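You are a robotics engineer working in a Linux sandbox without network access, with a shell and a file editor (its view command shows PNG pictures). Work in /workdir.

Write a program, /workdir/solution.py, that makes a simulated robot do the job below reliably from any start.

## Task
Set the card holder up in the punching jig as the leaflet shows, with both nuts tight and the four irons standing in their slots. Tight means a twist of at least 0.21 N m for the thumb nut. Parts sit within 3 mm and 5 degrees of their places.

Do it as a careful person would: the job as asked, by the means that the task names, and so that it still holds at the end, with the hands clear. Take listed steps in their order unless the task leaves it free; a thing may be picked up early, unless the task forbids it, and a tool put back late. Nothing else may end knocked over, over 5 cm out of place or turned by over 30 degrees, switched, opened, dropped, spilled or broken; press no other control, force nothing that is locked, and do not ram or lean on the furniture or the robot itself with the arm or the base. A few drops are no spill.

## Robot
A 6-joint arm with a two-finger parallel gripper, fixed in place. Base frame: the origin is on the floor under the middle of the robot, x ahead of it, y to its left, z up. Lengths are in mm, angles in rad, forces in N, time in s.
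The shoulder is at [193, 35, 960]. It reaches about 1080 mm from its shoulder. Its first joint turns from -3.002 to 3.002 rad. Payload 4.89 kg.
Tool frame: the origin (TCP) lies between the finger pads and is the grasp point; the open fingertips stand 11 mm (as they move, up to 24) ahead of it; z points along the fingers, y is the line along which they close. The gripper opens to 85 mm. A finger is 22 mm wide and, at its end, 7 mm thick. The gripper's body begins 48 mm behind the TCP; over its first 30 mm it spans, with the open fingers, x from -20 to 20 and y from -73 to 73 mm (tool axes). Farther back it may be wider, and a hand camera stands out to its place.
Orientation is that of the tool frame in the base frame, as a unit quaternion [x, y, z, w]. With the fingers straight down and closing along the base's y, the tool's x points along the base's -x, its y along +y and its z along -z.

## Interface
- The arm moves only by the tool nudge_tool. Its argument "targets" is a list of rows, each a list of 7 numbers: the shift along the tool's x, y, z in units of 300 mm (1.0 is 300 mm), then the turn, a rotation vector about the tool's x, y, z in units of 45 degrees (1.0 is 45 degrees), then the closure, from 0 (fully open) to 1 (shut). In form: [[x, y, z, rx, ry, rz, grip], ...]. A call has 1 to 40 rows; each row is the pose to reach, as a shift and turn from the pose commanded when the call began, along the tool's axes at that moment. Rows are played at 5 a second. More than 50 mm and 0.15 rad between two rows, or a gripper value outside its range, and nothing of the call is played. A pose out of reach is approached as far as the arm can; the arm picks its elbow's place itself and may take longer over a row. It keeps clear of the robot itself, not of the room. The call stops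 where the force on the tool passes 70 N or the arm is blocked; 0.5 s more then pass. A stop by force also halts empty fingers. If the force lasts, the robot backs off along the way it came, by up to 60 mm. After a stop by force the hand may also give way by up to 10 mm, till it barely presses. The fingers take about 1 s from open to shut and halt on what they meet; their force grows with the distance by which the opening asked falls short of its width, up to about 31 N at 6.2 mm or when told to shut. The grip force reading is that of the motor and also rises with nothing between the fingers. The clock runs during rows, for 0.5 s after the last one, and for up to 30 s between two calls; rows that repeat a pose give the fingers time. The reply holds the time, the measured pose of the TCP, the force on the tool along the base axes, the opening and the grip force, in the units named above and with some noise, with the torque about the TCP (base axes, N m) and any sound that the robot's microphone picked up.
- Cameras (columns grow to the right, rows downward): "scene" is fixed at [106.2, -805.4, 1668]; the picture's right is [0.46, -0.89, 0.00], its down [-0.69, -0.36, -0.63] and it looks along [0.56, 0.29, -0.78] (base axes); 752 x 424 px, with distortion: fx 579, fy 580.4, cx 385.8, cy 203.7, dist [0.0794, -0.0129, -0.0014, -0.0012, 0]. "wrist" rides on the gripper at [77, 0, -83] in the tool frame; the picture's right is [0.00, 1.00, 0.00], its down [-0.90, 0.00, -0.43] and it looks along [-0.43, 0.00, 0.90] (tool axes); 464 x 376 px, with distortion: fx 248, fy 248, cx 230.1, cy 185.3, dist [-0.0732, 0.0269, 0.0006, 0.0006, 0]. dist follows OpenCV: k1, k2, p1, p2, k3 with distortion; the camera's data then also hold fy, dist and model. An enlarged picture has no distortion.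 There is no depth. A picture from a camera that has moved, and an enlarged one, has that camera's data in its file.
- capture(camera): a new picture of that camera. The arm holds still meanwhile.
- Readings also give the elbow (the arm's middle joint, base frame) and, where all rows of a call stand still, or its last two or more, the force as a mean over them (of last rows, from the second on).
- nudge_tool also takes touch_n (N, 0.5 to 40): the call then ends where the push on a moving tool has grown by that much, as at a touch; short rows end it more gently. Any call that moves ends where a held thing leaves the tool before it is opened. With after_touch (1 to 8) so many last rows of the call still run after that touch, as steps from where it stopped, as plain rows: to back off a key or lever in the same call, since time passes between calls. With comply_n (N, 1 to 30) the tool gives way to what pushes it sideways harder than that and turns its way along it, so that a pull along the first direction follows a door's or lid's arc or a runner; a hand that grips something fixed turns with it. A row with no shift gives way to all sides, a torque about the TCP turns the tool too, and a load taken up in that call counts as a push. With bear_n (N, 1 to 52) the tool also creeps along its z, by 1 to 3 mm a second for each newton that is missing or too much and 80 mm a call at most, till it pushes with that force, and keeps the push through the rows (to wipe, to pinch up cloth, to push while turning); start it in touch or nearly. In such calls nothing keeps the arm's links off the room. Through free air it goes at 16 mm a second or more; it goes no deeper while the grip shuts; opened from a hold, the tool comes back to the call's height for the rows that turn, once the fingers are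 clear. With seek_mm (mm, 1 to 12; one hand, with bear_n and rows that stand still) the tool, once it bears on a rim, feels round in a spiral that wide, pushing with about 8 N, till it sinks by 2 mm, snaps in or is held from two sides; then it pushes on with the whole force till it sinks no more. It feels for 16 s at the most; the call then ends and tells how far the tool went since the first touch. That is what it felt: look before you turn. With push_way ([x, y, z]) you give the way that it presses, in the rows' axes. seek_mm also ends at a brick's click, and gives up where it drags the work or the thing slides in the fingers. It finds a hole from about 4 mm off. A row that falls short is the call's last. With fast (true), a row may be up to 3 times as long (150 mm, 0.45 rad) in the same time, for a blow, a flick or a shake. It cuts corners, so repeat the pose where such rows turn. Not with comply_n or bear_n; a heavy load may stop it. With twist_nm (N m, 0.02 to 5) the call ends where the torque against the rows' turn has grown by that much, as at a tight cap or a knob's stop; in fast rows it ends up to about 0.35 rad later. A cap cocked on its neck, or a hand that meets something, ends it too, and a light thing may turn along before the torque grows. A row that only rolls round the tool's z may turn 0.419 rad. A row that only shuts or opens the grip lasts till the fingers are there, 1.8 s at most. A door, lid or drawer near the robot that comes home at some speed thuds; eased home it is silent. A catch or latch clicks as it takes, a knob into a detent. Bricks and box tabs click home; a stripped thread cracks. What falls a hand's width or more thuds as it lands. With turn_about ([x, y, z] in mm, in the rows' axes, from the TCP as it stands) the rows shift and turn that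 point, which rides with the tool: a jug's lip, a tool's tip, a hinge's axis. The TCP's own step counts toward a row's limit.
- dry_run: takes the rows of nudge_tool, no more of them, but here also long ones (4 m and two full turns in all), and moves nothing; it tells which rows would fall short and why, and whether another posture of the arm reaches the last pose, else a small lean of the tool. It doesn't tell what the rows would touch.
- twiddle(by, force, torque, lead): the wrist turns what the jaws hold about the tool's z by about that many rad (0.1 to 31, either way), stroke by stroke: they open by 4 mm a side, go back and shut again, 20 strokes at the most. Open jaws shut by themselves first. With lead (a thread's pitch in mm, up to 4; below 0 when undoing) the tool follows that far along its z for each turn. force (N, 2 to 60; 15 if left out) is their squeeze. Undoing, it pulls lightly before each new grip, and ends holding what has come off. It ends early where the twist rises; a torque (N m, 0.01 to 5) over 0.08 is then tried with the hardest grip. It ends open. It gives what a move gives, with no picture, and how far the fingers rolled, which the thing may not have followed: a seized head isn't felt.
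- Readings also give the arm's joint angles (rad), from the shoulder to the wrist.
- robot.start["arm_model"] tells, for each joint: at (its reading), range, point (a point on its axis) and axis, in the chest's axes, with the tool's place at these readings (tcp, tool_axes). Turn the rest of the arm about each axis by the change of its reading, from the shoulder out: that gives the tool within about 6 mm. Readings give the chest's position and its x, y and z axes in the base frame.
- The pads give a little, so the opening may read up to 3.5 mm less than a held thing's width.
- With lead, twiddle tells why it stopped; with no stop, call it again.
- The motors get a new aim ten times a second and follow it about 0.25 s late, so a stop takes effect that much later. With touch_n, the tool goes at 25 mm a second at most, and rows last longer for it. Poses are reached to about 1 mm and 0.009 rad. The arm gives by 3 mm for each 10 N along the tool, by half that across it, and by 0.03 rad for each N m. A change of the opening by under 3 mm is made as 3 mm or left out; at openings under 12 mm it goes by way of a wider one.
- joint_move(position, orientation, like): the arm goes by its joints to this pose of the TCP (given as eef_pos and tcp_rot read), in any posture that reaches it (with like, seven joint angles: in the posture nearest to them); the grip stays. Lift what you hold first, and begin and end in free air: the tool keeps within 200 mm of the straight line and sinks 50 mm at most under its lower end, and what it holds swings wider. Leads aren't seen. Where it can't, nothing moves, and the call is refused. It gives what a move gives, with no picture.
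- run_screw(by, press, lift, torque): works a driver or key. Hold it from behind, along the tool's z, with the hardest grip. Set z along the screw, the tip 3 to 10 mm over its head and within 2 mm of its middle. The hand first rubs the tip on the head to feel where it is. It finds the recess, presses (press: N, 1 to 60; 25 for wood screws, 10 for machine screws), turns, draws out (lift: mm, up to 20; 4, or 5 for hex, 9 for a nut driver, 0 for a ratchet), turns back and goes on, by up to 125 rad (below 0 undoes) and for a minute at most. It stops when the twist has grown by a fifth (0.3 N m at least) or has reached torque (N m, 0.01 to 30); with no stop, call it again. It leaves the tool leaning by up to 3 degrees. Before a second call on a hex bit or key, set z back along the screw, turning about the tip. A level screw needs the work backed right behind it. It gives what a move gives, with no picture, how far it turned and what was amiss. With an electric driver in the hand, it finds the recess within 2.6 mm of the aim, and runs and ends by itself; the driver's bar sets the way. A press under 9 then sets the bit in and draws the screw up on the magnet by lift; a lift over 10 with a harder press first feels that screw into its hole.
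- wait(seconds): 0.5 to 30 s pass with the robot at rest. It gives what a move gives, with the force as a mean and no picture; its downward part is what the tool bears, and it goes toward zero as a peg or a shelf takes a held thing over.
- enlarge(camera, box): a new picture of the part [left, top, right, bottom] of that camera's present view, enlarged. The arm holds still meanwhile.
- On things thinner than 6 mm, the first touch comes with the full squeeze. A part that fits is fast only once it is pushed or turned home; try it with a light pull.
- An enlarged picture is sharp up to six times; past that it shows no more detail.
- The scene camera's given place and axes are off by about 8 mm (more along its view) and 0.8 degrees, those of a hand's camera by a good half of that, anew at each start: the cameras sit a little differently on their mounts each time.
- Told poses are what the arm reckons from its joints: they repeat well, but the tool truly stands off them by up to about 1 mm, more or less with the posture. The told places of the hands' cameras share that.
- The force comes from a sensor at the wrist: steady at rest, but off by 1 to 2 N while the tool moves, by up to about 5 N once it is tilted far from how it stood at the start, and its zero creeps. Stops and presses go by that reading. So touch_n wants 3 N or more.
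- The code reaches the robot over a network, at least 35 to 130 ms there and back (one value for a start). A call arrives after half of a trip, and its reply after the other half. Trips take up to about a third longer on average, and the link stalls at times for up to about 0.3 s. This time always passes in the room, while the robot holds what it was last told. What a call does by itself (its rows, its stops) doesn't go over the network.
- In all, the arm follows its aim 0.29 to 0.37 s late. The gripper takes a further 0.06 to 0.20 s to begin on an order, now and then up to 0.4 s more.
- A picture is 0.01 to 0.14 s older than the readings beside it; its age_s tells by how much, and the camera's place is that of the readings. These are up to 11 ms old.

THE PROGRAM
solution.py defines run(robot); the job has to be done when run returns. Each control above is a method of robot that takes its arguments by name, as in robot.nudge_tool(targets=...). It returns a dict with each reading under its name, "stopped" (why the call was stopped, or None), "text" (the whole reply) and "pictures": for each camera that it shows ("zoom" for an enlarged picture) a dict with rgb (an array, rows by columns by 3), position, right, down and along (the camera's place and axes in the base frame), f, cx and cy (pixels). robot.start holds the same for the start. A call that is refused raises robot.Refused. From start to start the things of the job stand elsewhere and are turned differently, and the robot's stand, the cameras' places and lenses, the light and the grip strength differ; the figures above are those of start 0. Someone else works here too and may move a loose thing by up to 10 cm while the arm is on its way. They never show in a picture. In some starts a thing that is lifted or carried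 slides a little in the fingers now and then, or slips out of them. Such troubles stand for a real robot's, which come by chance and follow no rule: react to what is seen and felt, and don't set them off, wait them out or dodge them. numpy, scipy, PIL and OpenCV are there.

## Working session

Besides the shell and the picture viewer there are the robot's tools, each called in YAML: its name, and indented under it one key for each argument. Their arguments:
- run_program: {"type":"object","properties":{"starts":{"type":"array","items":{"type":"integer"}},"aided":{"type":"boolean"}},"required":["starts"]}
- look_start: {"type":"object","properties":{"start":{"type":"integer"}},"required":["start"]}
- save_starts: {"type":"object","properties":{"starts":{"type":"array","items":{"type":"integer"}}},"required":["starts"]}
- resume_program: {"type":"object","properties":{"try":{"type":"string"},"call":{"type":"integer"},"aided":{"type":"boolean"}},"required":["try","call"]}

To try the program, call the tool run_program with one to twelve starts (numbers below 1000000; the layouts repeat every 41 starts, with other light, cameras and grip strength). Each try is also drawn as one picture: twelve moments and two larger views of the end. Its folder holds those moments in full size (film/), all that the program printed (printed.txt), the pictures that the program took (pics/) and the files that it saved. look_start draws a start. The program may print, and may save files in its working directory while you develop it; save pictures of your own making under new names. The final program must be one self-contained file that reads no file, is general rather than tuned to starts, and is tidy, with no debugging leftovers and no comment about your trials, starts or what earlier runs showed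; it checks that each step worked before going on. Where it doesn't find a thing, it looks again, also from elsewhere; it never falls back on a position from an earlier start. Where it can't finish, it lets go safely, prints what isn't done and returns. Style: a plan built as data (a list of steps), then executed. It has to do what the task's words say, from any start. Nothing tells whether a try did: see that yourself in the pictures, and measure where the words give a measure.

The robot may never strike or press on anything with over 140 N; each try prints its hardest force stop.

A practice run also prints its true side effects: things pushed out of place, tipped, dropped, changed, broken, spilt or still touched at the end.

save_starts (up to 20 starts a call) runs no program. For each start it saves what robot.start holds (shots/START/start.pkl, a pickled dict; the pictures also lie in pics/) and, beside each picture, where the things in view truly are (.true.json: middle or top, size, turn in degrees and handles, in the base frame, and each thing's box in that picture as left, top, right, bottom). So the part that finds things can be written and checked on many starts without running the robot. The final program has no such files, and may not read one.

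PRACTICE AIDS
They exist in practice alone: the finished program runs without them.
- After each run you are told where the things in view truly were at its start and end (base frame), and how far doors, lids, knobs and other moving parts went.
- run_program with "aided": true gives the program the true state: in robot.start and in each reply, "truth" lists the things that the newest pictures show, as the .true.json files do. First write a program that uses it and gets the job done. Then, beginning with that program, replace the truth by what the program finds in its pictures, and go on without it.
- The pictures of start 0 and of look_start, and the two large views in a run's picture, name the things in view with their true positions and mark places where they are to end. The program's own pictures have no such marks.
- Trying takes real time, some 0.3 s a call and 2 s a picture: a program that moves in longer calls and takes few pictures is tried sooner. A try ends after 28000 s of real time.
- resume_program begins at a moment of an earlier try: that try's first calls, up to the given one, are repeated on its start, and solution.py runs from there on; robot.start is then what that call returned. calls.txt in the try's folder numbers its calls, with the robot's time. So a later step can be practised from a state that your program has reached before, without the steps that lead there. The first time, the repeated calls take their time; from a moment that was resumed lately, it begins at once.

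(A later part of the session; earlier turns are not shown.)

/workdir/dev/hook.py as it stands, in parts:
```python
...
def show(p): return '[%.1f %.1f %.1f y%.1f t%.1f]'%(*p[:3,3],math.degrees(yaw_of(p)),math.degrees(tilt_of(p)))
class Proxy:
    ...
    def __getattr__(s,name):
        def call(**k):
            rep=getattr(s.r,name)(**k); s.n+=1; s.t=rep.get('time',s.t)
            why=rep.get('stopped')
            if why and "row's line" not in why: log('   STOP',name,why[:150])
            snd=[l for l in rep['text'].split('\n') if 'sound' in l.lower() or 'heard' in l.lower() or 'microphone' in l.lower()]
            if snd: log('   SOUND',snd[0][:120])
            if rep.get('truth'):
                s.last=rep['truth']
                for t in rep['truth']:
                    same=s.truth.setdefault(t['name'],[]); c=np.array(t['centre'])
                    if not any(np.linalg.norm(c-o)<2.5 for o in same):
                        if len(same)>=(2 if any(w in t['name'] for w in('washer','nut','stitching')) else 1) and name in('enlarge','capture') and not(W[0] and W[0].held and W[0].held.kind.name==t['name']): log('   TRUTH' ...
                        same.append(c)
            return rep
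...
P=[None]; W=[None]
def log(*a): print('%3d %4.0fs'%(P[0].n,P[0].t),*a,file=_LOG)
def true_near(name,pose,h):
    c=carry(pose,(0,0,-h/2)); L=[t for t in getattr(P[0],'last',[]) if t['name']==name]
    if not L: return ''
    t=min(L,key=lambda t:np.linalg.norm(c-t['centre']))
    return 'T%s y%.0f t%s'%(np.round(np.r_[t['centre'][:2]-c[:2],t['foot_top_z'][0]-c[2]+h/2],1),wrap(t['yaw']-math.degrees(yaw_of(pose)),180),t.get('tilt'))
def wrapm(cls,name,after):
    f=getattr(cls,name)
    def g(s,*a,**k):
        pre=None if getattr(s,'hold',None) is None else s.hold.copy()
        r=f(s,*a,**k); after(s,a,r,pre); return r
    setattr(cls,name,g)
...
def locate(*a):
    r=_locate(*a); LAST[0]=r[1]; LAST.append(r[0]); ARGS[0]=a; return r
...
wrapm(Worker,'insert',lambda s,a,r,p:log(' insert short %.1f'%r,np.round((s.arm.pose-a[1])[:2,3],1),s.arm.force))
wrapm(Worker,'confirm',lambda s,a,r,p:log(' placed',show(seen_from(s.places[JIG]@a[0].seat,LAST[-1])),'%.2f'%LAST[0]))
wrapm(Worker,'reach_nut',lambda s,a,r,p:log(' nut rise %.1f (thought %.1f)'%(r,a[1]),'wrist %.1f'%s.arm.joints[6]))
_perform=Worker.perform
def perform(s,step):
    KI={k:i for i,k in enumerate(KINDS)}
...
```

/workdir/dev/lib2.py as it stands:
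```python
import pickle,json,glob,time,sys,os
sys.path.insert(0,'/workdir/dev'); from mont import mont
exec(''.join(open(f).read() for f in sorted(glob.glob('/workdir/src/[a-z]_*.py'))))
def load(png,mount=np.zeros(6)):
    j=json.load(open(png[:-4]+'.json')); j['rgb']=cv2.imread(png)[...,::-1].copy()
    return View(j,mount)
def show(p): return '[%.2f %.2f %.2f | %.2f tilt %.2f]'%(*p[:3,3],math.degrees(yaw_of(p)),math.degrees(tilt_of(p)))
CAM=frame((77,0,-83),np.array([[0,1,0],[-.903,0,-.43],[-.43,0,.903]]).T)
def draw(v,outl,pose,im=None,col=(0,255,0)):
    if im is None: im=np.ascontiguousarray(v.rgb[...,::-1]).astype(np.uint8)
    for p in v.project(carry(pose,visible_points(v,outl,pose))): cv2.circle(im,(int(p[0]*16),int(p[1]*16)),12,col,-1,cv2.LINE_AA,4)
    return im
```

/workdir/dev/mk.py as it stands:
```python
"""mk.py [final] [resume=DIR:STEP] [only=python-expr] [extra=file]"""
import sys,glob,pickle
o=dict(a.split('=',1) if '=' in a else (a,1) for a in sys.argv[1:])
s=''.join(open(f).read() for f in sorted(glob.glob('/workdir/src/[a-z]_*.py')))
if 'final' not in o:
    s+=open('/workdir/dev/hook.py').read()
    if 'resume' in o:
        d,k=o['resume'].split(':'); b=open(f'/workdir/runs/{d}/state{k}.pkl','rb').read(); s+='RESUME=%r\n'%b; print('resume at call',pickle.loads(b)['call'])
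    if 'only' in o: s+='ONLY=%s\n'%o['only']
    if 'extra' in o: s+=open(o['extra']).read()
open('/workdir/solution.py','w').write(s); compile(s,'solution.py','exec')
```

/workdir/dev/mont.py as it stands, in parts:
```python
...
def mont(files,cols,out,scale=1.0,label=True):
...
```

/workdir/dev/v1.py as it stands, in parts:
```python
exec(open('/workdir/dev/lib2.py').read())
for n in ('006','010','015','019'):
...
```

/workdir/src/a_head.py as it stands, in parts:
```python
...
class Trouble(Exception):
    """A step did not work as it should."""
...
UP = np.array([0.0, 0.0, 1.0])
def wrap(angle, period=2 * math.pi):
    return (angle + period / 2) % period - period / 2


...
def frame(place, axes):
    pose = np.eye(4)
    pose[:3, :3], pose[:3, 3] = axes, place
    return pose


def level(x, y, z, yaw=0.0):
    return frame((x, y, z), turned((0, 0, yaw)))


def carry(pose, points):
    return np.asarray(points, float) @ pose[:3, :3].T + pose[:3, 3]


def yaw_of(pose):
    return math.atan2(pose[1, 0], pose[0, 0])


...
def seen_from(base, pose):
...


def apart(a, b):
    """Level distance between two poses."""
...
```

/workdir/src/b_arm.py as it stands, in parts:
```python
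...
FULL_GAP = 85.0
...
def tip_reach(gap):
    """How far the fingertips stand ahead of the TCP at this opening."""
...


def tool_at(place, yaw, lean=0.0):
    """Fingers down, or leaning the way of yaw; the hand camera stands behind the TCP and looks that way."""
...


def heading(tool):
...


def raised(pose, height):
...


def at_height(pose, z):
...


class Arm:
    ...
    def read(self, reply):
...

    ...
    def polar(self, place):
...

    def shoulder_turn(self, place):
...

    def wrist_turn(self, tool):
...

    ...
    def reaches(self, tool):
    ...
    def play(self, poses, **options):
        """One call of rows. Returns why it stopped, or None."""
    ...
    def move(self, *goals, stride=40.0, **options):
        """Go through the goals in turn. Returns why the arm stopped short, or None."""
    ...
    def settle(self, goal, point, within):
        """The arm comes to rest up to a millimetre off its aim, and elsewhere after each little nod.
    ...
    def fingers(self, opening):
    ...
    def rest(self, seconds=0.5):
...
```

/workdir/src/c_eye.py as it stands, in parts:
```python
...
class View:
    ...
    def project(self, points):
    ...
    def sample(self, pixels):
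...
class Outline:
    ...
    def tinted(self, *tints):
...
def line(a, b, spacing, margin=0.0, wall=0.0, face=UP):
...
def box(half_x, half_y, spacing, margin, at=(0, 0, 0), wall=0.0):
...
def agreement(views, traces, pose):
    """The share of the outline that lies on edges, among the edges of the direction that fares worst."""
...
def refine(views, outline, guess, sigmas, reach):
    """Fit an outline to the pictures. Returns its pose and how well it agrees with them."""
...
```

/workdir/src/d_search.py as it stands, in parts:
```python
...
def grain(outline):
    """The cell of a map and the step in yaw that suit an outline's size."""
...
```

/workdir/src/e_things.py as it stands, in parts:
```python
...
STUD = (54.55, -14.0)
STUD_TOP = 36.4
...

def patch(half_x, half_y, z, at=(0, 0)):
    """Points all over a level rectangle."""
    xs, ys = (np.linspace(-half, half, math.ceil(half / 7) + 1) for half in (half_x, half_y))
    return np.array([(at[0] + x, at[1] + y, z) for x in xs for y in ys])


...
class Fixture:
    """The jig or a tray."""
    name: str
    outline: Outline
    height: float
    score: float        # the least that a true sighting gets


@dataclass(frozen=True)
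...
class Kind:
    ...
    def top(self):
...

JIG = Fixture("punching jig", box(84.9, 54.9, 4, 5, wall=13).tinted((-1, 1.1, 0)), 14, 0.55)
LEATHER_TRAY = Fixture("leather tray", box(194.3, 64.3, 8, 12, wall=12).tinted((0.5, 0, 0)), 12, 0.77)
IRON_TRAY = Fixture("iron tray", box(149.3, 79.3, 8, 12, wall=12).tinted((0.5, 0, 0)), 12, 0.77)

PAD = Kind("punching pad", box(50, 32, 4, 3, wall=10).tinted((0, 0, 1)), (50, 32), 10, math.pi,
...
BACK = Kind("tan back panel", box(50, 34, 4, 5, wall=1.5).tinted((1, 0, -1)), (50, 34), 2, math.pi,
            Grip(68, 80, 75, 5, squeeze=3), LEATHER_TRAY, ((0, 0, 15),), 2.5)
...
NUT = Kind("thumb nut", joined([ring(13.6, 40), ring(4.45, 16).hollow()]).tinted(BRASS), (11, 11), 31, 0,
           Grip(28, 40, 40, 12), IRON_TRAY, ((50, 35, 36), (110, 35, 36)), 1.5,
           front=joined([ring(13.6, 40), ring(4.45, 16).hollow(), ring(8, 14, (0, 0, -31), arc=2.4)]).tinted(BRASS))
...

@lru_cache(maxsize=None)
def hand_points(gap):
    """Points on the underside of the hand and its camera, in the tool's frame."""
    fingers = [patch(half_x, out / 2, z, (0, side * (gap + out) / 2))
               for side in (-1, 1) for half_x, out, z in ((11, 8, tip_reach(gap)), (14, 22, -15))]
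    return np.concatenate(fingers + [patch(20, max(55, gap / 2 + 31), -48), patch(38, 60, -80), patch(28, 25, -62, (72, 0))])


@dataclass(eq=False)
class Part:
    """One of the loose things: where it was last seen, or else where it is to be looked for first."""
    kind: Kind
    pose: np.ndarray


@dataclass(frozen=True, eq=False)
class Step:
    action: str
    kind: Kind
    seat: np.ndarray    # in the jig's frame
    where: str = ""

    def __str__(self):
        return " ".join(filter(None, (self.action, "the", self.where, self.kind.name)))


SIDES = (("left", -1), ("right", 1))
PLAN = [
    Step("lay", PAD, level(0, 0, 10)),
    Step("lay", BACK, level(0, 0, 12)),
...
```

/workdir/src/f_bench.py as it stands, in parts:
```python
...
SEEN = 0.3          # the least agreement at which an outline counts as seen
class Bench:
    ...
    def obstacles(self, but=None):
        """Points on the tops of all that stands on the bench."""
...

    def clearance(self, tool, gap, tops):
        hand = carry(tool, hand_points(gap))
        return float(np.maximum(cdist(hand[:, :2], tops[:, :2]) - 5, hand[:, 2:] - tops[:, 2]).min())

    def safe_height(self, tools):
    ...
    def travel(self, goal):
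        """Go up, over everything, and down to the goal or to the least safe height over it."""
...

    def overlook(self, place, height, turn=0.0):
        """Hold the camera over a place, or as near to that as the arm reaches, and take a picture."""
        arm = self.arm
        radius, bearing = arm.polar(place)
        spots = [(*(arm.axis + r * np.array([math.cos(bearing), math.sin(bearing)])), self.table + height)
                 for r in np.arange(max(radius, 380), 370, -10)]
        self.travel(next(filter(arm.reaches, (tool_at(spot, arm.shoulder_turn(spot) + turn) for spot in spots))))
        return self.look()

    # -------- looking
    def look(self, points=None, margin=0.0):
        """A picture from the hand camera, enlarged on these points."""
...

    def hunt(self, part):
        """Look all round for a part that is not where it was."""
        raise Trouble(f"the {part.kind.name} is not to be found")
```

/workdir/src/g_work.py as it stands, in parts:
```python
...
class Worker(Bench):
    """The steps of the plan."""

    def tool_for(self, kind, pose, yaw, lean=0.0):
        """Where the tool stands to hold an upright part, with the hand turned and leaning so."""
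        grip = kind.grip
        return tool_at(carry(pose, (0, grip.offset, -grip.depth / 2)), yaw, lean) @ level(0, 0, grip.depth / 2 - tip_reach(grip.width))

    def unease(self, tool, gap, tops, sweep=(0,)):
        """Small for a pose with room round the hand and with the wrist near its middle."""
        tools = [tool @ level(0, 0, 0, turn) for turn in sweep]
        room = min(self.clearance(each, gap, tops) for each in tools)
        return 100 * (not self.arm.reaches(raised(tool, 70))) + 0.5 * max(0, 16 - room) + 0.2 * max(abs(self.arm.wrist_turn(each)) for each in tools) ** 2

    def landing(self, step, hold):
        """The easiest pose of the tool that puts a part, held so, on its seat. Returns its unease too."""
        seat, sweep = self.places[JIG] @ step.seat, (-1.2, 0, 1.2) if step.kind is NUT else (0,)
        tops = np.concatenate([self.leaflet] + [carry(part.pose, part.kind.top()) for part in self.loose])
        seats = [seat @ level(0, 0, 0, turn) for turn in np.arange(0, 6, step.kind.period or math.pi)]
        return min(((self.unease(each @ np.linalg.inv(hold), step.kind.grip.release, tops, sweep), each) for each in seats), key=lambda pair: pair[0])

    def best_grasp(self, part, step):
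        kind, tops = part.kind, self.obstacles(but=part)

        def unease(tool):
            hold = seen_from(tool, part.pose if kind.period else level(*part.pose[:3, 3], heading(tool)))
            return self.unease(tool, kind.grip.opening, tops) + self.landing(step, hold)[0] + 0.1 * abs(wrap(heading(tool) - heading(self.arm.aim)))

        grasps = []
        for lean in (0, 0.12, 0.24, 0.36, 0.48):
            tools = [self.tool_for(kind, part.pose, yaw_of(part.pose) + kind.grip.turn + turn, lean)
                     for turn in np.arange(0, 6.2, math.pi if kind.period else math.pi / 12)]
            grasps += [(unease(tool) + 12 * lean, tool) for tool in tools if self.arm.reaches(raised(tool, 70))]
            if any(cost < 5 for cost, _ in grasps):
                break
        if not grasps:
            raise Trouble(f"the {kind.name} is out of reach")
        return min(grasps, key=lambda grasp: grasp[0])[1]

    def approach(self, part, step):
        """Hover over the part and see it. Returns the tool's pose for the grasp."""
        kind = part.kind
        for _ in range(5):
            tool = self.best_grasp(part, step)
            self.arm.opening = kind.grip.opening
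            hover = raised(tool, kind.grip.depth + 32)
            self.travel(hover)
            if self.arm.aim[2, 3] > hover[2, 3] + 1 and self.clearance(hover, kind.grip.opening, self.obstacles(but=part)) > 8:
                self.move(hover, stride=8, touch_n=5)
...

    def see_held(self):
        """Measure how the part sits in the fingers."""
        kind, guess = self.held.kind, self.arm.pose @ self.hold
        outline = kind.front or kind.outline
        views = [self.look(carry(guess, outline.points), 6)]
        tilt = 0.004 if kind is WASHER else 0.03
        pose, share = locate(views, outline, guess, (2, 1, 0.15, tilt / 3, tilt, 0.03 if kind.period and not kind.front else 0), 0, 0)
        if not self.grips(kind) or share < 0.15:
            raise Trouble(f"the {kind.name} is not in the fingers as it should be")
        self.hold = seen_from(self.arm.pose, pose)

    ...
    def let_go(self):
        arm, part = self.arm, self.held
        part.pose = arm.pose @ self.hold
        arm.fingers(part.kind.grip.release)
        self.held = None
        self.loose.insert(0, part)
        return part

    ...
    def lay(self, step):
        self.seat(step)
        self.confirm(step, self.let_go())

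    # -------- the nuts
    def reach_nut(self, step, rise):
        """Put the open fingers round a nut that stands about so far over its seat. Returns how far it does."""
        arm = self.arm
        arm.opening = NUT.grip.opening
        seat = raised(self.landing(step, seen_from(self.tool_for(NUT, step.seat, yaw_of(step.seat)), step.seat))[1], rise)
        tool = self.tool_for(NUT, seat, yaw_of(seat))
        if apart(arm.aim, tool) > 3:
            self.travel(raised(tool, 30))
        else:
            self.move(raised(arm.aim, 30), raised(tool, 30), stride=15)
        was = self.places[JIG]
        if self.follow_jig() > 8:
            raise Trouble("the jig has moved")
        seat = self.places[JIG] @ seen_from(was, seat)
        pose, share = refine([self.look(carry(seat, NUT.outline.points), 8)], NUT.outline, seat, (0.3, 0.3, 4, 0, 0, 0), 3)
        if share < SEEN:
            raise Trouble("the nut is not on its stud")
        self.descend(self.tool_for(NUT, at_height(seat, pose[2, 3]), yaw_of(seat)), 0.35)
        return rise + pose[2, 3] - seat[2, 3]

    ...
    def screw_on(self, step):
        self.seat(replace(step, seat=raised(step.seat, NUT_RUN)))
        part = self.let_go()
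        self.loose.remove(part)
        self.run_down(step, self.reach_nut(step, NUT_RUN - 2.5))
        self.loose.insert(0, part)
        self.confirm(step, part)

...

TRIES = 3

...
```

View /workdir/tmp/m.png

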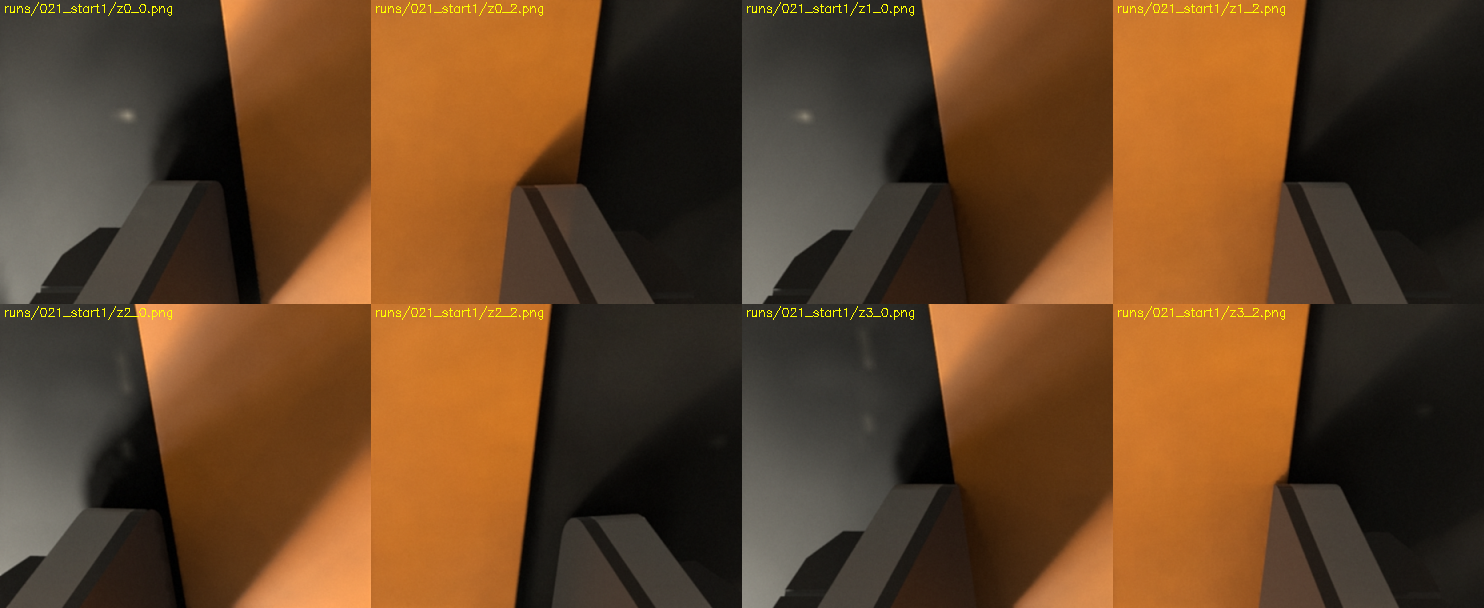

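```bash
cd /workdir && cat > dev/p3.py <<'E'

def run(robot):
    P[0]=Proxy(robot); w=Worker(P[0]); arm=w.arm
    kind=BACK; g=kind.grip
    part=next(p for p in w.loose if p.kind is kind); part.pose=level(766,-118,w.table+2,-math.pi/2)
    arm.fingers(76); home=arm.aim.copy()
    for i,(lean,op,press,ask,turn) in enumerate(CASES):
        view=w.look(carry(part.pose,kind.outline.points),8)
        part.pose,sh=locate([view],kind.outline,part.pose,(3,3,.4,0,0,.04),14,.2)
        yaw=heading(home)+wrap(yaw_of(part.pose)-heading(home),math.pi)
        tool=tool_at(part.pose[:3,3],yaw+turn,lean)@level(0,0,-tip_reach(68))
        low=carry(tool,hand_points(68))[:,2].min(); tool=raised(tool,w.table-low)
        arm.opening=op
        over=raised(tool,25); w.move(over,stride=10); arm.settle(over,(0,0,20),.5)
        w.move(raised(tool,6),stride=5)
        why=arm.move(raised(tool,-8),stride=1.5,touch_n=3)
        if press: arm.play([raised(arm.aim,-press)]*2)
        z0=carry(arm.pose,hand_points(arm.gap))[:,2].min()-w.table; f0=arm.force.copy(); g0=arm.gap
        arm.fingers(ask); arm.rest(.5)
        f2=arm.force.copy(); g1=arm.gap; ff=arm.reply['finger_force']; out=[]
        for dz in (press+2,6,15):
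            why=arm.move(raised(arm.aim,dz),stride=1 if dz<7 else 4)
            if why: out.append('lost'); break
            out.append((arm.gap,arm.reply['finger_force']))
        view=w.look(carry(part.pose,kind.outline.points),8)
        t=[t for t in P[0].last if t['name']==kind.name]
        log((lean,op,press,ask,turn),'gap0 %.1f tip %.1f'%(g0,z0),f0[2],f2[2],'gap',g1,ff,'->',out,t and (t[0]['centre'],t[0].get('tilt')))
        if not why: arm.move(raised(tool,2),stride=3,touch_n=4)
        arm.fingers(g.width+12); w.move(raised(arm.aim,30),at_height(tool_at(part.pose[:3,3],yaw),home[2,3]),stride=15)
CASES=((-.4,74,1.5,66,0),(-.8,74,1.5,66,0),(-1.05,74,1.5,66,0),(0,72,2,67.5,0),(0,72,4,67.2,0),(0,78,2,66,.15))
E
python3 dev/mk.py resume=019_start1:1 extra=dev/p3.py
```

```text
resume at call 56
```

resume_program:
  try: "020_start1"
  call: 80
  aided: true

```text
start 1: the program ran to its end; ended at 263 s after 93 calls; force stops 0; side effects: none; picture: runs/022_start1/film.png
truly, at the start (base frame, mm): punching jig middle [670.0, -310.0, 775.0], turned -90.0 degrees; punching pad middle [638.0, 118.0, 760.0], turned -88.0 degrees; tan back panel middle [637.0, -7.0, 764.0], turned -92.0 degrees; brown pocket panel middle [637.0, -132.0, 764.0], turned -87.0 degrees; clear guide plate middle [611.0, -510.0, 779.0], turned -89.0 degrees; fibre washer middle [536.0, -466.0, 765.0], turned -89.0 degrees; fibre washer middle [536.0, -516.0, 765.0], turned -89.0 degrees; narrow stitching iron middle [534.0, -656.0, 807.0], turned -89.0 degrees; narrow stitching iron middle [533.0, -566.0, 807.0], turned -89.0 degrees; wide stitching iron middle [534.0, -701.0, 807.0], turned -89.0 degrees; wide stitching iron middle [533.0, -611.0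, 807.0], turned -89.0 degrees; thumb nut middle [617.0, -630.0, 770.0], turned -89.0 degrees; thumb nut middle [618.0, -690.0, 770.0], turned -89.0 degrees; leather tray middle [637.0, -7.0, 756.0], turned -90.0 degrees
truly, at the end (base frame, mm): punching jig middle [670.0, -310.0, 775.0], turned -90.0 degrees; punching pad middle [671.0, -310.0, 769.0], turned -90.0 degrees; tan back panel middle [778.0, -115.0, 751.0], turned -89.0 degrees; brown pocket panel middle [637.0, -132.0, 764.0], turned -87.0 degrees; clear guide plate middle [611.0, -510.0, 779.0], turned -89.0 degrees; fibre washer middle [536.0, -466.0, 765.0], turned -89.0 degrees; fibre washer middle [536.0, -516.0, 765.0], turned -89.0 degrees; narrow stitching iron middle [534.0, -656.0, 807.0], turned -89.0 degrees; narrow stitching iron middle [533.0, -566.0, 807.0], turned -89.0 degrees; wide stitching iron middle [534.0, -701.0, 807.0], turned -89.0 degrees; wide stitching iron middle [533.0, -611.0, 807.0], turned -89.0 degrees; thumb nut middle [617.0, -630.0, 770.0], turned -89.0 degrees; thumb nut middle [618.0, -690.0, 770.0], turned -89.0 degrees; clear ruler middle [950.0, -88.0, 752.0], turned 151.0 degrees; leather tray middle [637.0, -7.0, 756.0], turned -90.0 degrees; leather card holder middle [956.0, -182.0, 751.0], turned -69.0 degrees
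```

```bash
cd /workdir && d=$(ls -d runs/022*); cut -c1-230 $d/log.txt | grep -v -E "TRUTH|STOP"
```

```text
 68  142s (-0.4, 74, 1.5, 66, 0) gap0 73.7 tip 0.2 5.8 10.7 gap 67.9 16.4 -> [(67.9, 16.6), (67.9, 15.6), (67.9, 16.8)] ([767.0, -117.0, 771.0], 0)
 85  168s (-0.8, 74, 1.5, 66, 0) gap0 74.8 tip 0.2 3.2 7.6 gap 67.9 16.6 -> [(67.9, 16.6), (67.9, 16.9), (67.9, 16.2)] ([768.0, -116.0, 772.0], 0)
100  191s (-1.05, 74, 1.5, 66, 0) gap0 74.5 tip 0.0 3.5 8.8 gap 67.9 16.9 -> [(67.9, 17.1), (67.9, 16.8), (67.9, 16.7)] ([768.0, -114.0, 772.0], 0)
115  213s (0, 72, 2, 67.5, 0) gap0 72.5 tip 0.2 4.4 7.5 gap 67.3 4.5 -> [(66.4, 3.2), (68.4, 0.1), (68.4, 0.1)] ([770.0, -115.0, 751.0], 0)
130  235s (0, 72, 4, 67.2, 0) gap0 74.5 tip -0.1 6.4 2.2 gap 67.6 0.5 -> [(67.3, 0.1), (67.3, 0.0), (67.3, 0.0)] ([776.0, -115.0, 751.0], 0)
146  259s (0, 78, 2, 66, 0.15) gap0 77.7 tip 0.1 4.2 14.7 gap 64.4 5.0 -> [(63.2, 1.4), 'lost'] ([778.0, -115.0, 751.0], 0)
```

```bash
cd /workdir && cat > dev/p4.py <<'E'

def run(robot):
    P[0]=Proxy(robot); w=Worker(P[0]); arm=w.arm; out=[]
    w.loose=[]; arm.fingers(85)
    w.take=None
    for tray,x in ((LEATHER_TRAY,0),(LEATHER_TRAY,125),(IRON_TRAY,-90),(IRON_TRAY,0),(IRON_TRAY,90)):
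        T=w.places[tray]
        for dx in (-50,50):
            w.travel(tool_at(carry(T,(x+dx,-10,135)),yaw_of(T)+math.pi/2))
            v=w.look(carry(T,patch(70,70,0,(x,0))),5); out.append((tray.name,x,v))
    pickle.dump([(n,x,v.__dict__) for n,x,v in out],open('views.pkl','wb'))
E
python3 dev/mk.py resume=019_start1:4 extra=dev/p4.py; sed -i 's/^def load/def view_of(d):\n    v=View.__new__(View); v.__dict__.update(d); return v\ndef load/' dev/lib2.py
```

```text
resume at call 129
```

resume_program:
  try: "019_start1"
  call: 129

```text
start 1: the program ran to its end; ended at 227 s after 31 calls; force stops 0; side effects: none; picture: runs/023_start1/film.png
truly, at the start (base frame, mm): punching jig middle [670.0, -310.0, 775.0], turned -90.0 degrees; punching pad middle [638.0, 118.0, 760.0], turned -88.0 degrees; tan back panel middle [637.0, -7.0, 764.0], turned -92.0 degrees; brown pocket panel middle [637.0, -132.0, 764.0], turned -87.0 degrees; clear guide plate middle [611.0, -510.0, 779.0], turned -89.0 degrees; fibre washer middle [536.0, -466.0, 765.0], turned -89.0 degrees; fibre washer middle [536.0, -516.0, 765.0], turned -89.0 degrees; narrow stitching iron middle [534.0, -656.0, 807.0], turned -89.0 degrees; narrow stitching iron middle [533.0, -566.0, 807.0], turned -89.0 degrees; wide stitching iron middle [534.0, -701.0, 807.0], turned -89.0 degrees; wide stitching iron middle [533.0, -611.0, 807.0], turned -89.0 degrees; thumb nut middle [617.0, -630.0, 770.0], turned -89.0 degrees; thumb nut middle [618.0, -690.0, 770.0], turned -89.0 degrees; leather tray middle [637.0, -7.0, 756.0], turned -90.0 degrees
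truly, at the end (base frame, mm): punching jig middle [670.0, -310.0, 775.0], turned -90.0 degrees; punching pad middle [671.0, -310.0, 769.0], turned -90.0 degrees; brown pocket panel middle [655.0, -310.0, 777.0], turned -90.0 degrees; clear guide plate middle [670.0, -310.0, 798.0], turned -90.0 degrees; fibre washer middle [536.0, -466.0, 765.0], turned -89.0 degrees; fibre washer middle [536.0, -516.0, 765.0], turned -89.0 degrees; narrow stitching iron middle [534.0, -656.0, 807.0], turned -89.0 degrees; narrow stitching iron middle [533.0, -566.0, 807.0], turned -89.0 degrees; wide stitching iron middle [534.0, -701.0, 807.0], turned -89.0 degrees; wide stitching iron middle [533.0, -611.0, 807.0], turned -89.0 degrees; thumb nut middle [617.0, -630.0, 770.0], turned -89.0 degrees; thumb nut middle [618.0, -690.0, 770.0], turned -89.0 degrees; iron tray middle [582.0, -580.0, 765.0], turned -89.0 degrees; punching leaflet middle [775.0, -707.0, 883.0], turned -102.0 degrees
```

```bash
cd /workdir && cat > dev/v2.py <<'E'
exec(open('/workdir/dev/lib2.py').read())
V=pickle.load(open(glob.glob('runs/023*/views.pkl')[0],'rb')); st=pickle.load(open('runs/019_start1/state4.pkl','rb'))
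def plan(v,T,x,z,half=75,cell=.4):
    s=np.arange(-half,half,cell); X,Y=np.meshgrid(s+x,-s)
    px=v.project(carry(T,np.stack([X,Y,0*X+z],-1))); im=np.ascontiguousarray(v.sample(px)[...,::-1]).astype(np.uint8)
    for g in range(-200,201,10):
        c=int((g-x+half)/cell); r=int((half-g)/cell)
        if 0<=c<im.shape[1]: cv2.line(im,(c,0),(c,6),(0,255,0),1); (g%20==0) and cv2.putText(im,str(g),(c-8,16),0,.3,(0,255,0))
        if 0<=r<im.shape[0]: cv2.line(im,(0,r),(6,r),(0,255,0),1); (g%20==0) and cv2.putText(im,str(g),(8,r+3),0,.3,(0,255,0))
    return im
ims=[]
for k,z in ((0,1),(2,0.5),(4,1),(6,18)):
    for j in (0,1):
        n,x,d=V[k+j]; ims.append(plan(view_of(d),st['places'][n],x,z))
mont(ims,4,'tmp/m.png')
E
python3 dev/v2.py
```

```text
(no output)
```

View /workdir/tmp/m.png

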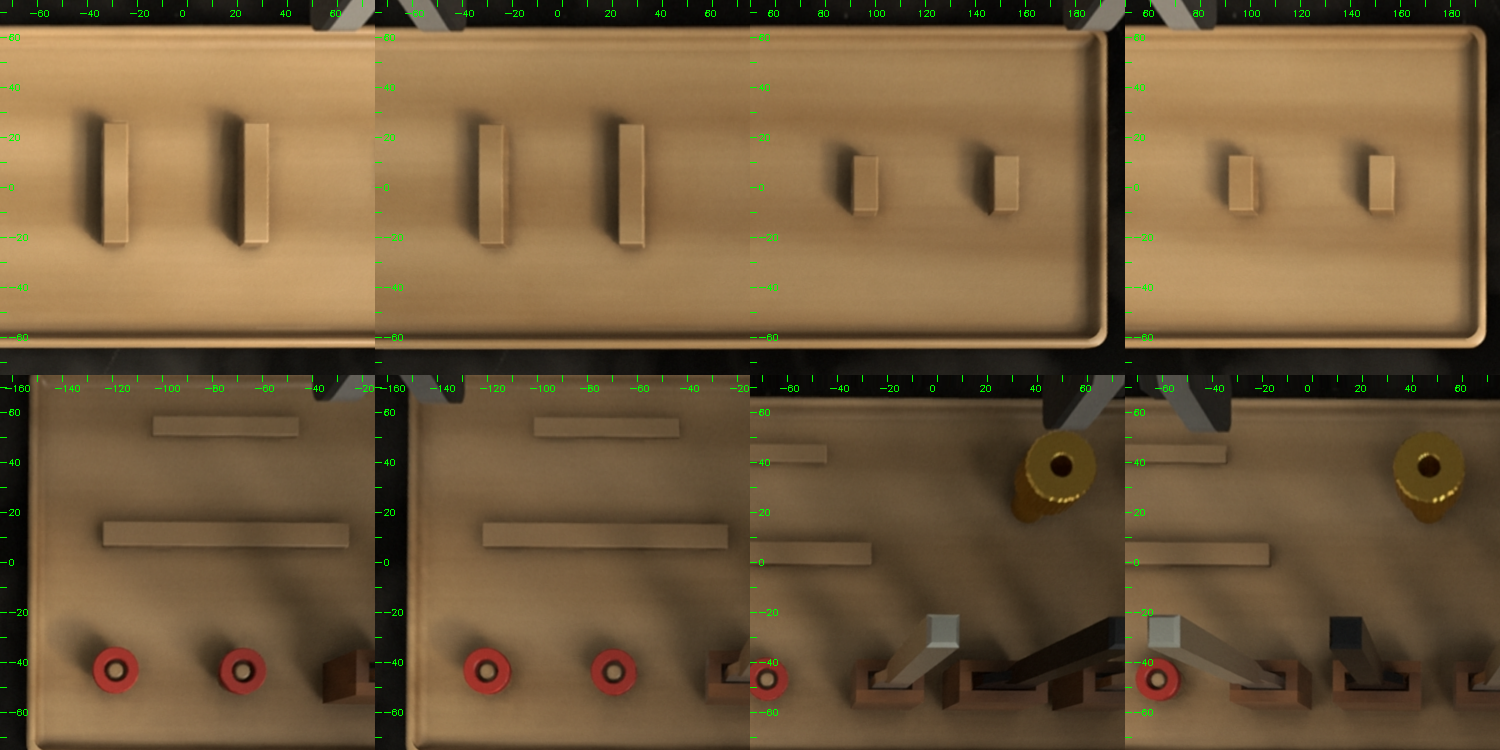

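```bash
cd /workdir && cat >> dev/lib2.py <<'E'
def plan(v,T,x,z,half=75,cell=.4,y=0):
    s=np.arange(-half,half,cell); X,Y=np.meshgrid(s+x,y-s)
    px=v.project(carry(T,np.stack([X,Y,0*X+z],-1))); im=np.ascontiguousarray(v.sample(px)[...,::-1]).astype(np.uint8)
    for g in range(-200,201,10):
        c=int((g-x+half)/cell); r=int((half-g+y)/cell)
        if 0<=c<im.shape[1]: cv2.line(im,(c,0),(c,6),(0,255,0),1); (g%20==0) and cv2.putText(im,str(g),(c-8,16),0,.3,(0,255,0))
        if 0<=r<im.shape[0]: cv2.line(im,(0,r),(6,r),(0,255,0),1); (g%20==0) and cv2.putText(im,str(g),(8,r+3),0,.3,(0,255,0))
    return im
E
ls runs/019_start1/pics/*zoom.png | head -16 | xargs -n1 basename | tr '\n' ' '; cat > dev/v3.py <<'E'
exec(open('/workdir/dev/lib2.py').read())
st=pickle.load(open('runs/019_start1/state1.pkl','rb')); F=sorted(glob.glob('runs/019_start1/pics/*zoom.png'))
J=st['places'][JIG.name]
ims=[plan(load(F[k],st['mount']),J,0,z,half=65,cell=.3) for z in (0,22) for k in (5,7)]
mont(ims,4,'tmp/m.png',0.9)
E
python3 dev/v3.py
```

```text
005_zoom.png 009_zoom.png 013_zoom.png 016_zoom.png 020_zoom.png 025_zoom.png 029_zoom.png 033_zoom.png 044_zoom.png 055_zoom.png 056_zoom.png 068_zoom.png 069_zoom.png 073_zoom.png 085_zoom.png 086_zoom.png 
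```

View /workdir/tmp/m.png

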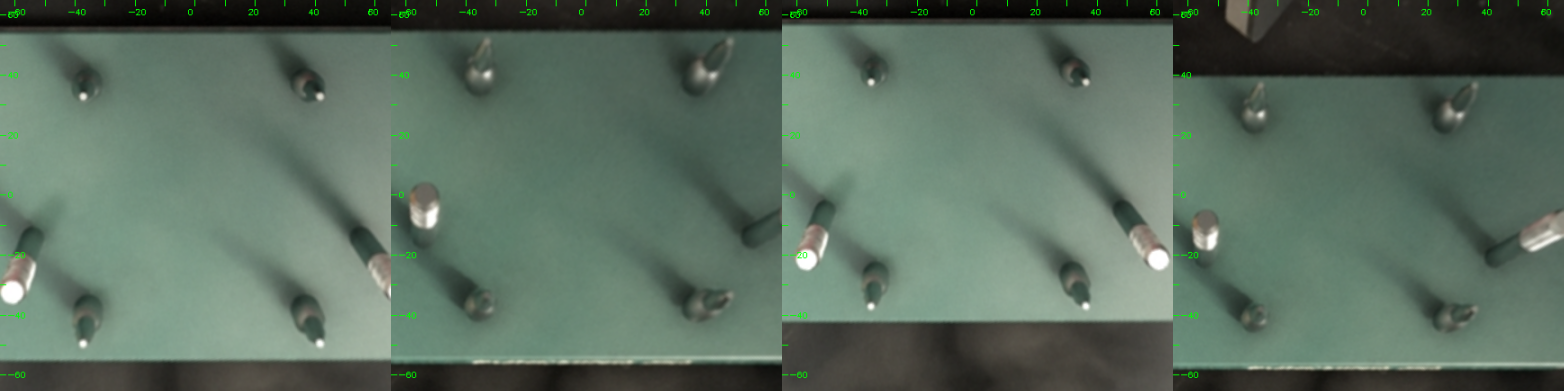

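```bash
cd /workdir && python3 - <<'E'
def sub(p,a,b,n=1):
    s=open(p).read(); assert s.count(a)>=1,(p,a); open(p,'w').write(s.replace(a,b) if n==0 else s.replace(a,b,n))
p='src/e_things.py'
sub(p,'''def patch(half_x, half_y, z, at=(0, 0)):
    """Points all over a level rectangle."""
    xs, ys = (np.linspace(-half, half, math.ceil(half / 7) + 1) for half in (half_x, half_y))
    return np.array([(at[0] + x, at[1] + y, z) for x in xs for y in ys])
''','''def patch(half_x, half_y, z, at=(0, 0), spacing=14.0):
    """Points all over a level rectangle."""
    xs, ys = (np.linspace(-half, half, math.ceil(2 * half / spacing) + 1) for half in (half_x, half_y))
    return np.array([(at[0] + x, at[1] + y, z) for x in xs for y in ys])


def relief(*blocks):
    """Close points on the tops of blocks, each given by its middle, half its length and width, and its top."""
    return np.concatenate([patch(half_x, half_y, z, (x, y), 4.0) for x, y, half_x, half_y, z in blocks])


def rim(half_x, half_y):
    return [block for side in (-1, 1) for block in ((side * (half_x - 2), 0, 2, half_y, 0), (0, side * (half_y - 2), half_x, 2, 0))]
''')
sub(p,'''    score: float        # the least that a true sighting gets
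''','''    score: float        # the least that a true sighting gets
    relief: np.ndarray
''')
sub(p,'''JIG = Fixture("punching jig", box(84.9, 54.9, 4, 5, wall=13).tinted((-1, 1.1, 0)), 14, 0.55)
LEATHER_TRAY = Fixture("leather tray", box(194.3, 64.3, 8, 12, wall=12).tinted((0.5, 0, 0)), 12, 0.77)
IRON_TRAY = Fixture("iron tray", box(149.3, 79.3, 8, 12, wall=12).tinted((0.5, 0, 0)), 12, 0.77)
''','''JIG = Fixture("punching jig", box(84.9, 54.9, 4, 5, wall=13).tinted((-1, 1.1, 0)), 14, 0.55,
              relief((0, 0, 85, 55, 0), *((x, y, 3, 3, 23) for x in (-36, 36) for y in (-37, 37)),
                     *((side * STUD[0], STUD[1], 3, 3, STUD_TOP) for side in (-1, 1))))
LEATHER_TRAY = Fixture("leather tray", box(194.3, 64.3, 8, 12, wall=12).tinted((0.5, 0, 0)), 12, 0.77,
                       relief(*rim(194, 64), *((x, 0, 5, 24, 1) for x in (-28, 28)), *((x, 0, 5, 11, 0.5) for x in (97, 153))))
IRON_TRAY = Fixture("iron tray", box(149.3, 79.3, 8, 12, wall=12).tinted((0.5, 0, 0)), 12, 0.77,
                    relief(*rim(149, 79), (-70, 10, 50, 5, -1), (-70, 52, 30, 4, -1), *((x, -45, 4, 4, 1) for x in (-115, -65)),
                           *((x, -49, half, 8, 20) for x, half in ((-15, 12), (30, 16), (75, 12), (120, 16)))))
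''')
sub(p,'''@dataclass(eq=False)
class Part:
    """One of the loose things: where it was last seen, or else where it is to be looked for first."""
    kind: Kind
    pose: np.ndarray
''','''@lru_cache(maxsize=None)
def fingertip_points(*gaps):
    """Close points on the ends of the fingers at these openings, in the tool's frame."""
    return np.concatenate([patch(11, 3.5, tip_reach(gap) - back, (0, side * (gap / 2 + 3.5)), 4.0)
                           for gap in gaps for side in (-1, 1) for back in (0, 8, 16)])


def clearance(points, tops, slack):
    """The least room between these points and the things under these tops."""
    return float(np.maximum(cdist(points[:, :2], tops[:, :2]) - slack, points[:, 2:] - tops[:, 2]).min(initial=99))


def grasp_of(kind, turn, lean=0.0, shift=0.0):
    """The tool's pose in the frame of a part that it holds, turned, leaning and shifted along the part so."""
    grip, tool = kind.grip, tool_at((0, 0, 0), kind.grip.turn + turn, lean)
    pad = carry(tool, [(x, 0, tip_reach(grip.width) - back) for x in range(-11, 12) for back in range(37)])
    lowest = pad[:, 2].min()
    middle = pad[pad[:, 2] < lowest + grip.depth + kind.top()[:, 2].max()].mean(0)
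    return level(shift - middle[0], grip.offset - middle[1], -grip.depth - lowest) @ tool


@dataclass(eq=False)
class Part:
    """One of the loose things: where it was last seen, or else where it is to be looked for first."""
    kind: Kind
    pose: np.ndarray
    lost: bool = False      # it has to be looked for
    astray: bool = False    # it lies elsewhere than in its place in the tray
''')
p='src/f_bench.py'
sub(p,'''    def clearance(self, tool, gap, tops):
        hand = carry(tool, hand_points(gap))
        return float(np.maximum(cdist(hand[:, :2], tops[:, :2]) - 5, hand[:, 2:] - tops[:, 2]).min())
''','''    def surroundings(self, part):
        """Close points on all that stands round a part and is higher than its underside."""
        tops = [carry(pose, fixture.relief) for fixture, pose in self.places.items()]
        tops += [carry(pose, patch(*kind.half, 0, spacing=4.0) if kind.crest is None else kind.crest)
                 for kind, pose in [(each.kind, each.pose) for each in self.loose if each is not part]
                 + [(step.kind, self.places[JIG] @ step.seat) for step in self.seated]]
        tops = np.concatenate(tops)
        local = carry(np.linalg.inv(part.pose), tops)
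        return tops[(np.linalg.norm(local[:, :2], axis=1) < 90) & (local[:, 2] > 0.8 - part.kind.height)]
''')
s=open(p).read(); i=s.index('    def hunt(self, part):')
s=s[:i]+'''    def study(self, kind, lead):
        """Look at a lead from two sides. Returns the best fit, at any height and tilt, and its agreement."""
        arm, views = self.arm, []
        cell, step = grain(kind.outline)
        size = np.abs(kind.outline.points[:, :2]).max()
        for aside in (-35, 35):
            self.travel(self.vantage(lead[:3, 3], 70 + kind.height + size) @ level(0, aside, 0))
            views.append(self.look(carry(lead, kind.outline.points), 22))
        yaws = yaw_of(lead) + step * np.arange(-3, 4) if kind.period else [0.0]
        leads = [search(views, kind.outline, (*lead[:2, 3], self.table + kind.height + rise), 20, yaws, cell, 1)[0] for rise in range(0, 45, 3)]
        sigmas = (4, 4, 4, 0.15, 0.15, 0.06 if kind.period else 0)
        return max((refine(views, kind.outline, pose, sigmas, reach) for pose, _ in sorted(leads, key=lambda lead: -lead[1])[:3]
                    for reach in (2.5 * cell, 5 * cell)), key=lambda fit: fit[1])

    def is_other(self, part, pose):
        """Whether this is where another part of the same kind is known to be."""
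        others = [each.pose for each in self.loose if each.kind is part.kind and each is not part and not each.lost]
        others += [self.places[JIG] @ step.seat for step in self.seated if step.kind is part.kind]
        return any(apart(pose, other) < 14 for other in others)

    def hunt(self, part):
        """Look all round for a part that is not where it was."""
        kind, centre, tried = part.kind, part.pose[:3, 3], []
        cell, step = grain(kind.outline)
        yaws = np.arange(0, kind.period or step, step)
        for way, out, turn in [(0, 0, 0), (0, 0, 1.5)] + [(k * math.pi / 2, 170, 0) for k in range(4)]:
            spot = np.array([centre[0] + out * math.cos(way), centre[1] + out * math.sin(way), self.table + kind.height + 8])
            self.travel(self.vantage(spot, 240, turn))
            views = [self.look(patch(75, 75, 0, corner) + spot) for corner in patch(70, 70, 0, spacing=140)[:, :2]]
            for lead, score in search(views, kind.outline, spot, 140, yaws, cell, 6):
                if score < 0.4 or self.is_other(part, lead) or any(apart(lead, each) < 10 for each in tried):
                    continue
                tried.append(lead)
                pose, share = self.study(kind, lead)
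                if share > 0.5 and not self.is_other(part, pose):
                    part.pose, part.lost, part.astray = pose, False, True
                    return
        raise Trouble(f"the {kind.name} is not to be found")
'''
open(p,'w').write(s)
sub(p,'''    def overlook(self, place, height, turn=0.0):
        """Hold the camera over a place, or as near to that as the arm reaches, and take a picture."""
        arm = self.arm
        radius, bearing = arm.polar(place)
        spots = [(*(arm.axis + r * np.array([math.cos(bearing), math.sin(bearing)])), self.table + height)
                 for r in np.arange(max(radius, 380), 370, -10)]
        self.travel(next(filter(arm.reaches, (tool_at(spot, arm.shoulder_turn(spot) + turn) for spot in spots))))
        return self.look()
''','''    def vantage(self, place, height, turn=0.0):
        """The hand so high over a place, or as near to that as the arm reaches."""
        arm = self.arm
        radius, bearing = arm.polar(place)
        spots = [(*(arm.axis + r * np.array([math.cos(bearing), math.sin(bearing)])), self.table + height)
                 for r in np.arange(max(radius, 380), 370, -10)]
        return next(tool for tool in (tool_at(spot, arm.shoulder_turn(spot) + turn) for spot in spots) if arm.reaches(raised(tool, 20)))

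    def overlook(self, place, height, turn=0.0):
        self.travel(self.vantage(place, height, turn))
        return self.look()
''')
p='src/g_work.py'
s=open(p).read(); i=s.index('    def tool_for('); j=s.index('    def see_held(')
s=s[:i]+'''    def unease(self, tool, gap, tops, sweep=(0,)):
        """Small for a pose with room round the hand and with the wrist near its middle."""
        tools = [tool @ level(0, 0, 0, turn) for turn in sweep]
        room = min(clearance(carry(each, hand_points(gap)), tops, 5) for each in tools)
        return 100 * (not self.arm.reaches(raised(tool, 70))) + 0.5 * max(0, 16 - room) + 0.2 * max(abs(self.arm.wrist_turn(each)) for each in tools) ** 2

    def landing(self, step, hold):
        """The easiest pose of a part, held so, on its seat. Returns its unease too."""
        seat, sweep = self.places[JIG] @ step.seat, (-1.2, 0, 1.2) if step.kind is NUT else (0,)
        tops = np.concatenate([self.leaflet] + [carry(part.pose, part.kind.top()) for part in self.loose])
        seats = [seat @ level(0, 0, 0, turn) for turn in np.arange(0, 6, step.kind.period or math.pi)]
        return min(((self.unease(each @ np.linalg.inv(hold), step.kind.grip.release, tops, sweep), each) for each in seats), key=lambda pair: pair[0])

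    def best_grasp(self, part, step):
        """The easiest way to take the part and bring it to its seat, in the part's frame."""
        arm, kind, grip = self.arm, part.kind, part.kind.grip
        tops, close_by = self.obstacles(but=part), self.surroundings(part)

        def unease(turn, lean, shift):
            tool = part.pose @ grasp_of(kind, turn, lean, shift)
            if not arm.reaches(raised(tool, 70)):
                return math.inf
            room = clearance(carry(tool, fingertip_points(grip.opening, grip.width)), close_by, 2) if part.astray else 99
            return (self.unease(tool, grip.opening, tops) + self.landing(step, np.linalg.inv(grasp_of(kind, turn if kind.period else 0, lean, shift)))[0]
                    + 4 * max(0, 3 - room) + 12 * abs(lean) + 0.1 * abs(shift) + 0.1 * abs(wrap(heading(tool) - heading(arm.aim))))

        thin = part.astray and kind.height < 3
        turns = np.arange(0, 6.2, math.pi if kind.period else math.pi / 12)
        shifts = (0, -8, 8, -16, 16) if part.astray and kind.tray is LEATHER_TRAY else (0,)
        grasps = []
        for lean in (-0.45, 0.45) if thin else (0, 0.12, 0.24, 0.36, 0.48):
            grasps += [(unease(turn, lean, shift), turn, lean, shift) for turn in turns for shift in shifts]
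            if min(grasps)[0] < 5:
                break
        if min(grasps)[0] == math.inf:
            raise Trouble(f"the {kind.name} is out of reach")
        return grasp_of(kind, *min(grasps)[1:])

    def approach(self, part, step):
        """Hover over the part and see it. Returns the tool's pose for the grasp."""
        arm, kind = self.arm, part.kind
        for _ in range(5):
            if part.lost:
                arm.opening = FULL_GAP
                self.hunt(part)
            grasp = self.best_grasp(part, step)
            arm.opening = kind.grip.opening
            hover = raised(part.pose @ grasp, kind.grip.depth + 32)
            self.travel(hover)
            if arm.aim[2, 3] > hover[2, 3] + 1 and clearance(carry(hover, hand_points(arm.opening)), self.obstacles(but=part), 5) > 8:
                self.move(hover, stride=8, touch_n=5)
            view = self.look(carry(part.pose, kind.outline.points), 8)
            pose, share = locate([view], kind.outline, part.pose, (3, 3, 0.4, 0, 0, 0.04 if kind.period else 0), 14, 0.2 if kind.period else 0)
            part.lost = share < (SEEN if part.astray else 0.45)
            if not part.lost:
                was, part.pose = part.pose, pose
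                if apart(pose, was) < 8:
                    return pose @ grasp
        raise Trouble(f"the {kind.name} does not stay in sight")

    def descend(self, tool, within, spare=0.0):
        """Bring the open fingers down to this pose, or onto what lies at most so far above it."""
        arm = self.arm
        way = UP - tool[:3, 1] * tool[2, 1]
        over = level(*(way * (arm.aim[2, 3] - tool[2, 3]) / way[2])) @ tool
        self.move(over, stride=10)
        arm.settle(over, (0, 0, 20), within)
        met = arm.move(level(*(way * (spare + 3))) @ tool, stride=4, touch_n=6) if spare else None
        met = met or arm.move(tool, stride=1.5 if spare else 4, touch_n=3 if spare else 6)
        if met and arm.pose[2, 3] > tool[2, 3] + spare:
            raise Trouble("the fingers met something on their way down")

    def grips(self, kind):
        return self.arm.lost_at is None and abs(self.arm.gap - kind.grip.width + 1) < 3.2

    def take(self, step):
        arm, kind, grip = self.arm, step.kind, step.kind.grip
        part = next(part for part in self.loose if part.kind is kind)
        tool = self.approach(part, step)
        part.lost = True
        self.descend(tool, 0.6, max(0, grip.depth - kind.height + 3) if part.astray else 0)
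        arm.lost_at = None
        arm.fingers(max(0.0, grip.width - grip.squeeze))
        if not self.grips(kind):
            raise Trouble(f"the fingers missed the {kind.name}")
        self.loose.remove(part)
        self.held = part
        self.hold = seen_from(arm.pose, part.pose)
        if not kind.period:
            self.hold = self.hold @ level(0, 0, 0, heading(np.linalg.inv(self.hold)))
        self.move(raised(arm.aim, 32), stride=10)

'''+s[j:]
open(p,'w').write(s)
sub(p,'''        seat = raised(self.landing(step, seen_from(self.tool_for(NUT, step.seat, yaw_of(step.seat)), step.seat))[1], rise)
        tool = self.tool_for(NUT, seat, yaw_of(seat))
''','''        grasp = grasp_of(NUT, 0)
        seat = raised(self.landing(step, np.linalg.inv(grasp))[1], rise)
        tool = seat @ grasp
''')
sub(p,"self.descend(self.tool_for(NUT, at_height(seat, pose[2, 3]), yaw_of(seat)), 0.35)","self.descend(at_height(seat, pose[2, 3]) @ grasp, 0.35)")
sub(p,'''        part.pose = arm.pose @ self.hold
        arm.fingers(part.kind.grip.release)
''','''        part.pose, part.lost = arm.pose @ self.hold, True
        arm.fingers(part.kind.grip.release)
''')
sub(p,'''            self.let_go()
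        if not self.held''','''            part = self.let_go()
            part.pose = level(*(arm.pose if arm.lost_at is None else arm.lost_at)[:2, 3], self.table + part.kind.height)
        if not self.held''')
sub(p,"TRIES = 3","TRIES = 5")
p='dev/hook.py'
sub(p,"_perform=Worker.perform\n","""wrapm(Bench,'study',lambda s,a,r,p:log(' study',show(a[1]),'->',show(r[0]),'%.2f'%r[1],true_near(a[0].name,r[0],a[0].height)))
_search=search
def search(*a):
    r=_search(*a)
    if a[3]==140 and a[6]>3: log(' leads',*['%.0f,%.0f:%.2f'%(*p[:2,3],sc) for p,sc in r])
    return r
_perform=Worker.perform
""")
sub(p,"show(seen_from(s.places[JIG]@a[0].seat,LAST[-1])),'%.2f'%LAST[0])","show(seen_from(s.places[JIG]@a[0].seat,LAST[-1])),'%.2f'%LAST[0],true_near(a[0].kind.name,s.places[JIG]@a[0].seat,a[0].kind.height))")
sub(p,"log('   STOP',name,why[:150])","log('   STOP',name,why[:70],rep.get('eef_pos'))\n            if 'twist_nm' in k or name=='twiddle': log('   MOMENT',rep['moment'],rep['finger_gap'],rep['finger_force'])")
E
python3 dev/mk.py only="[0,1,2,3,4,5,10,11,12,13]"
```

```text
(no output)
```

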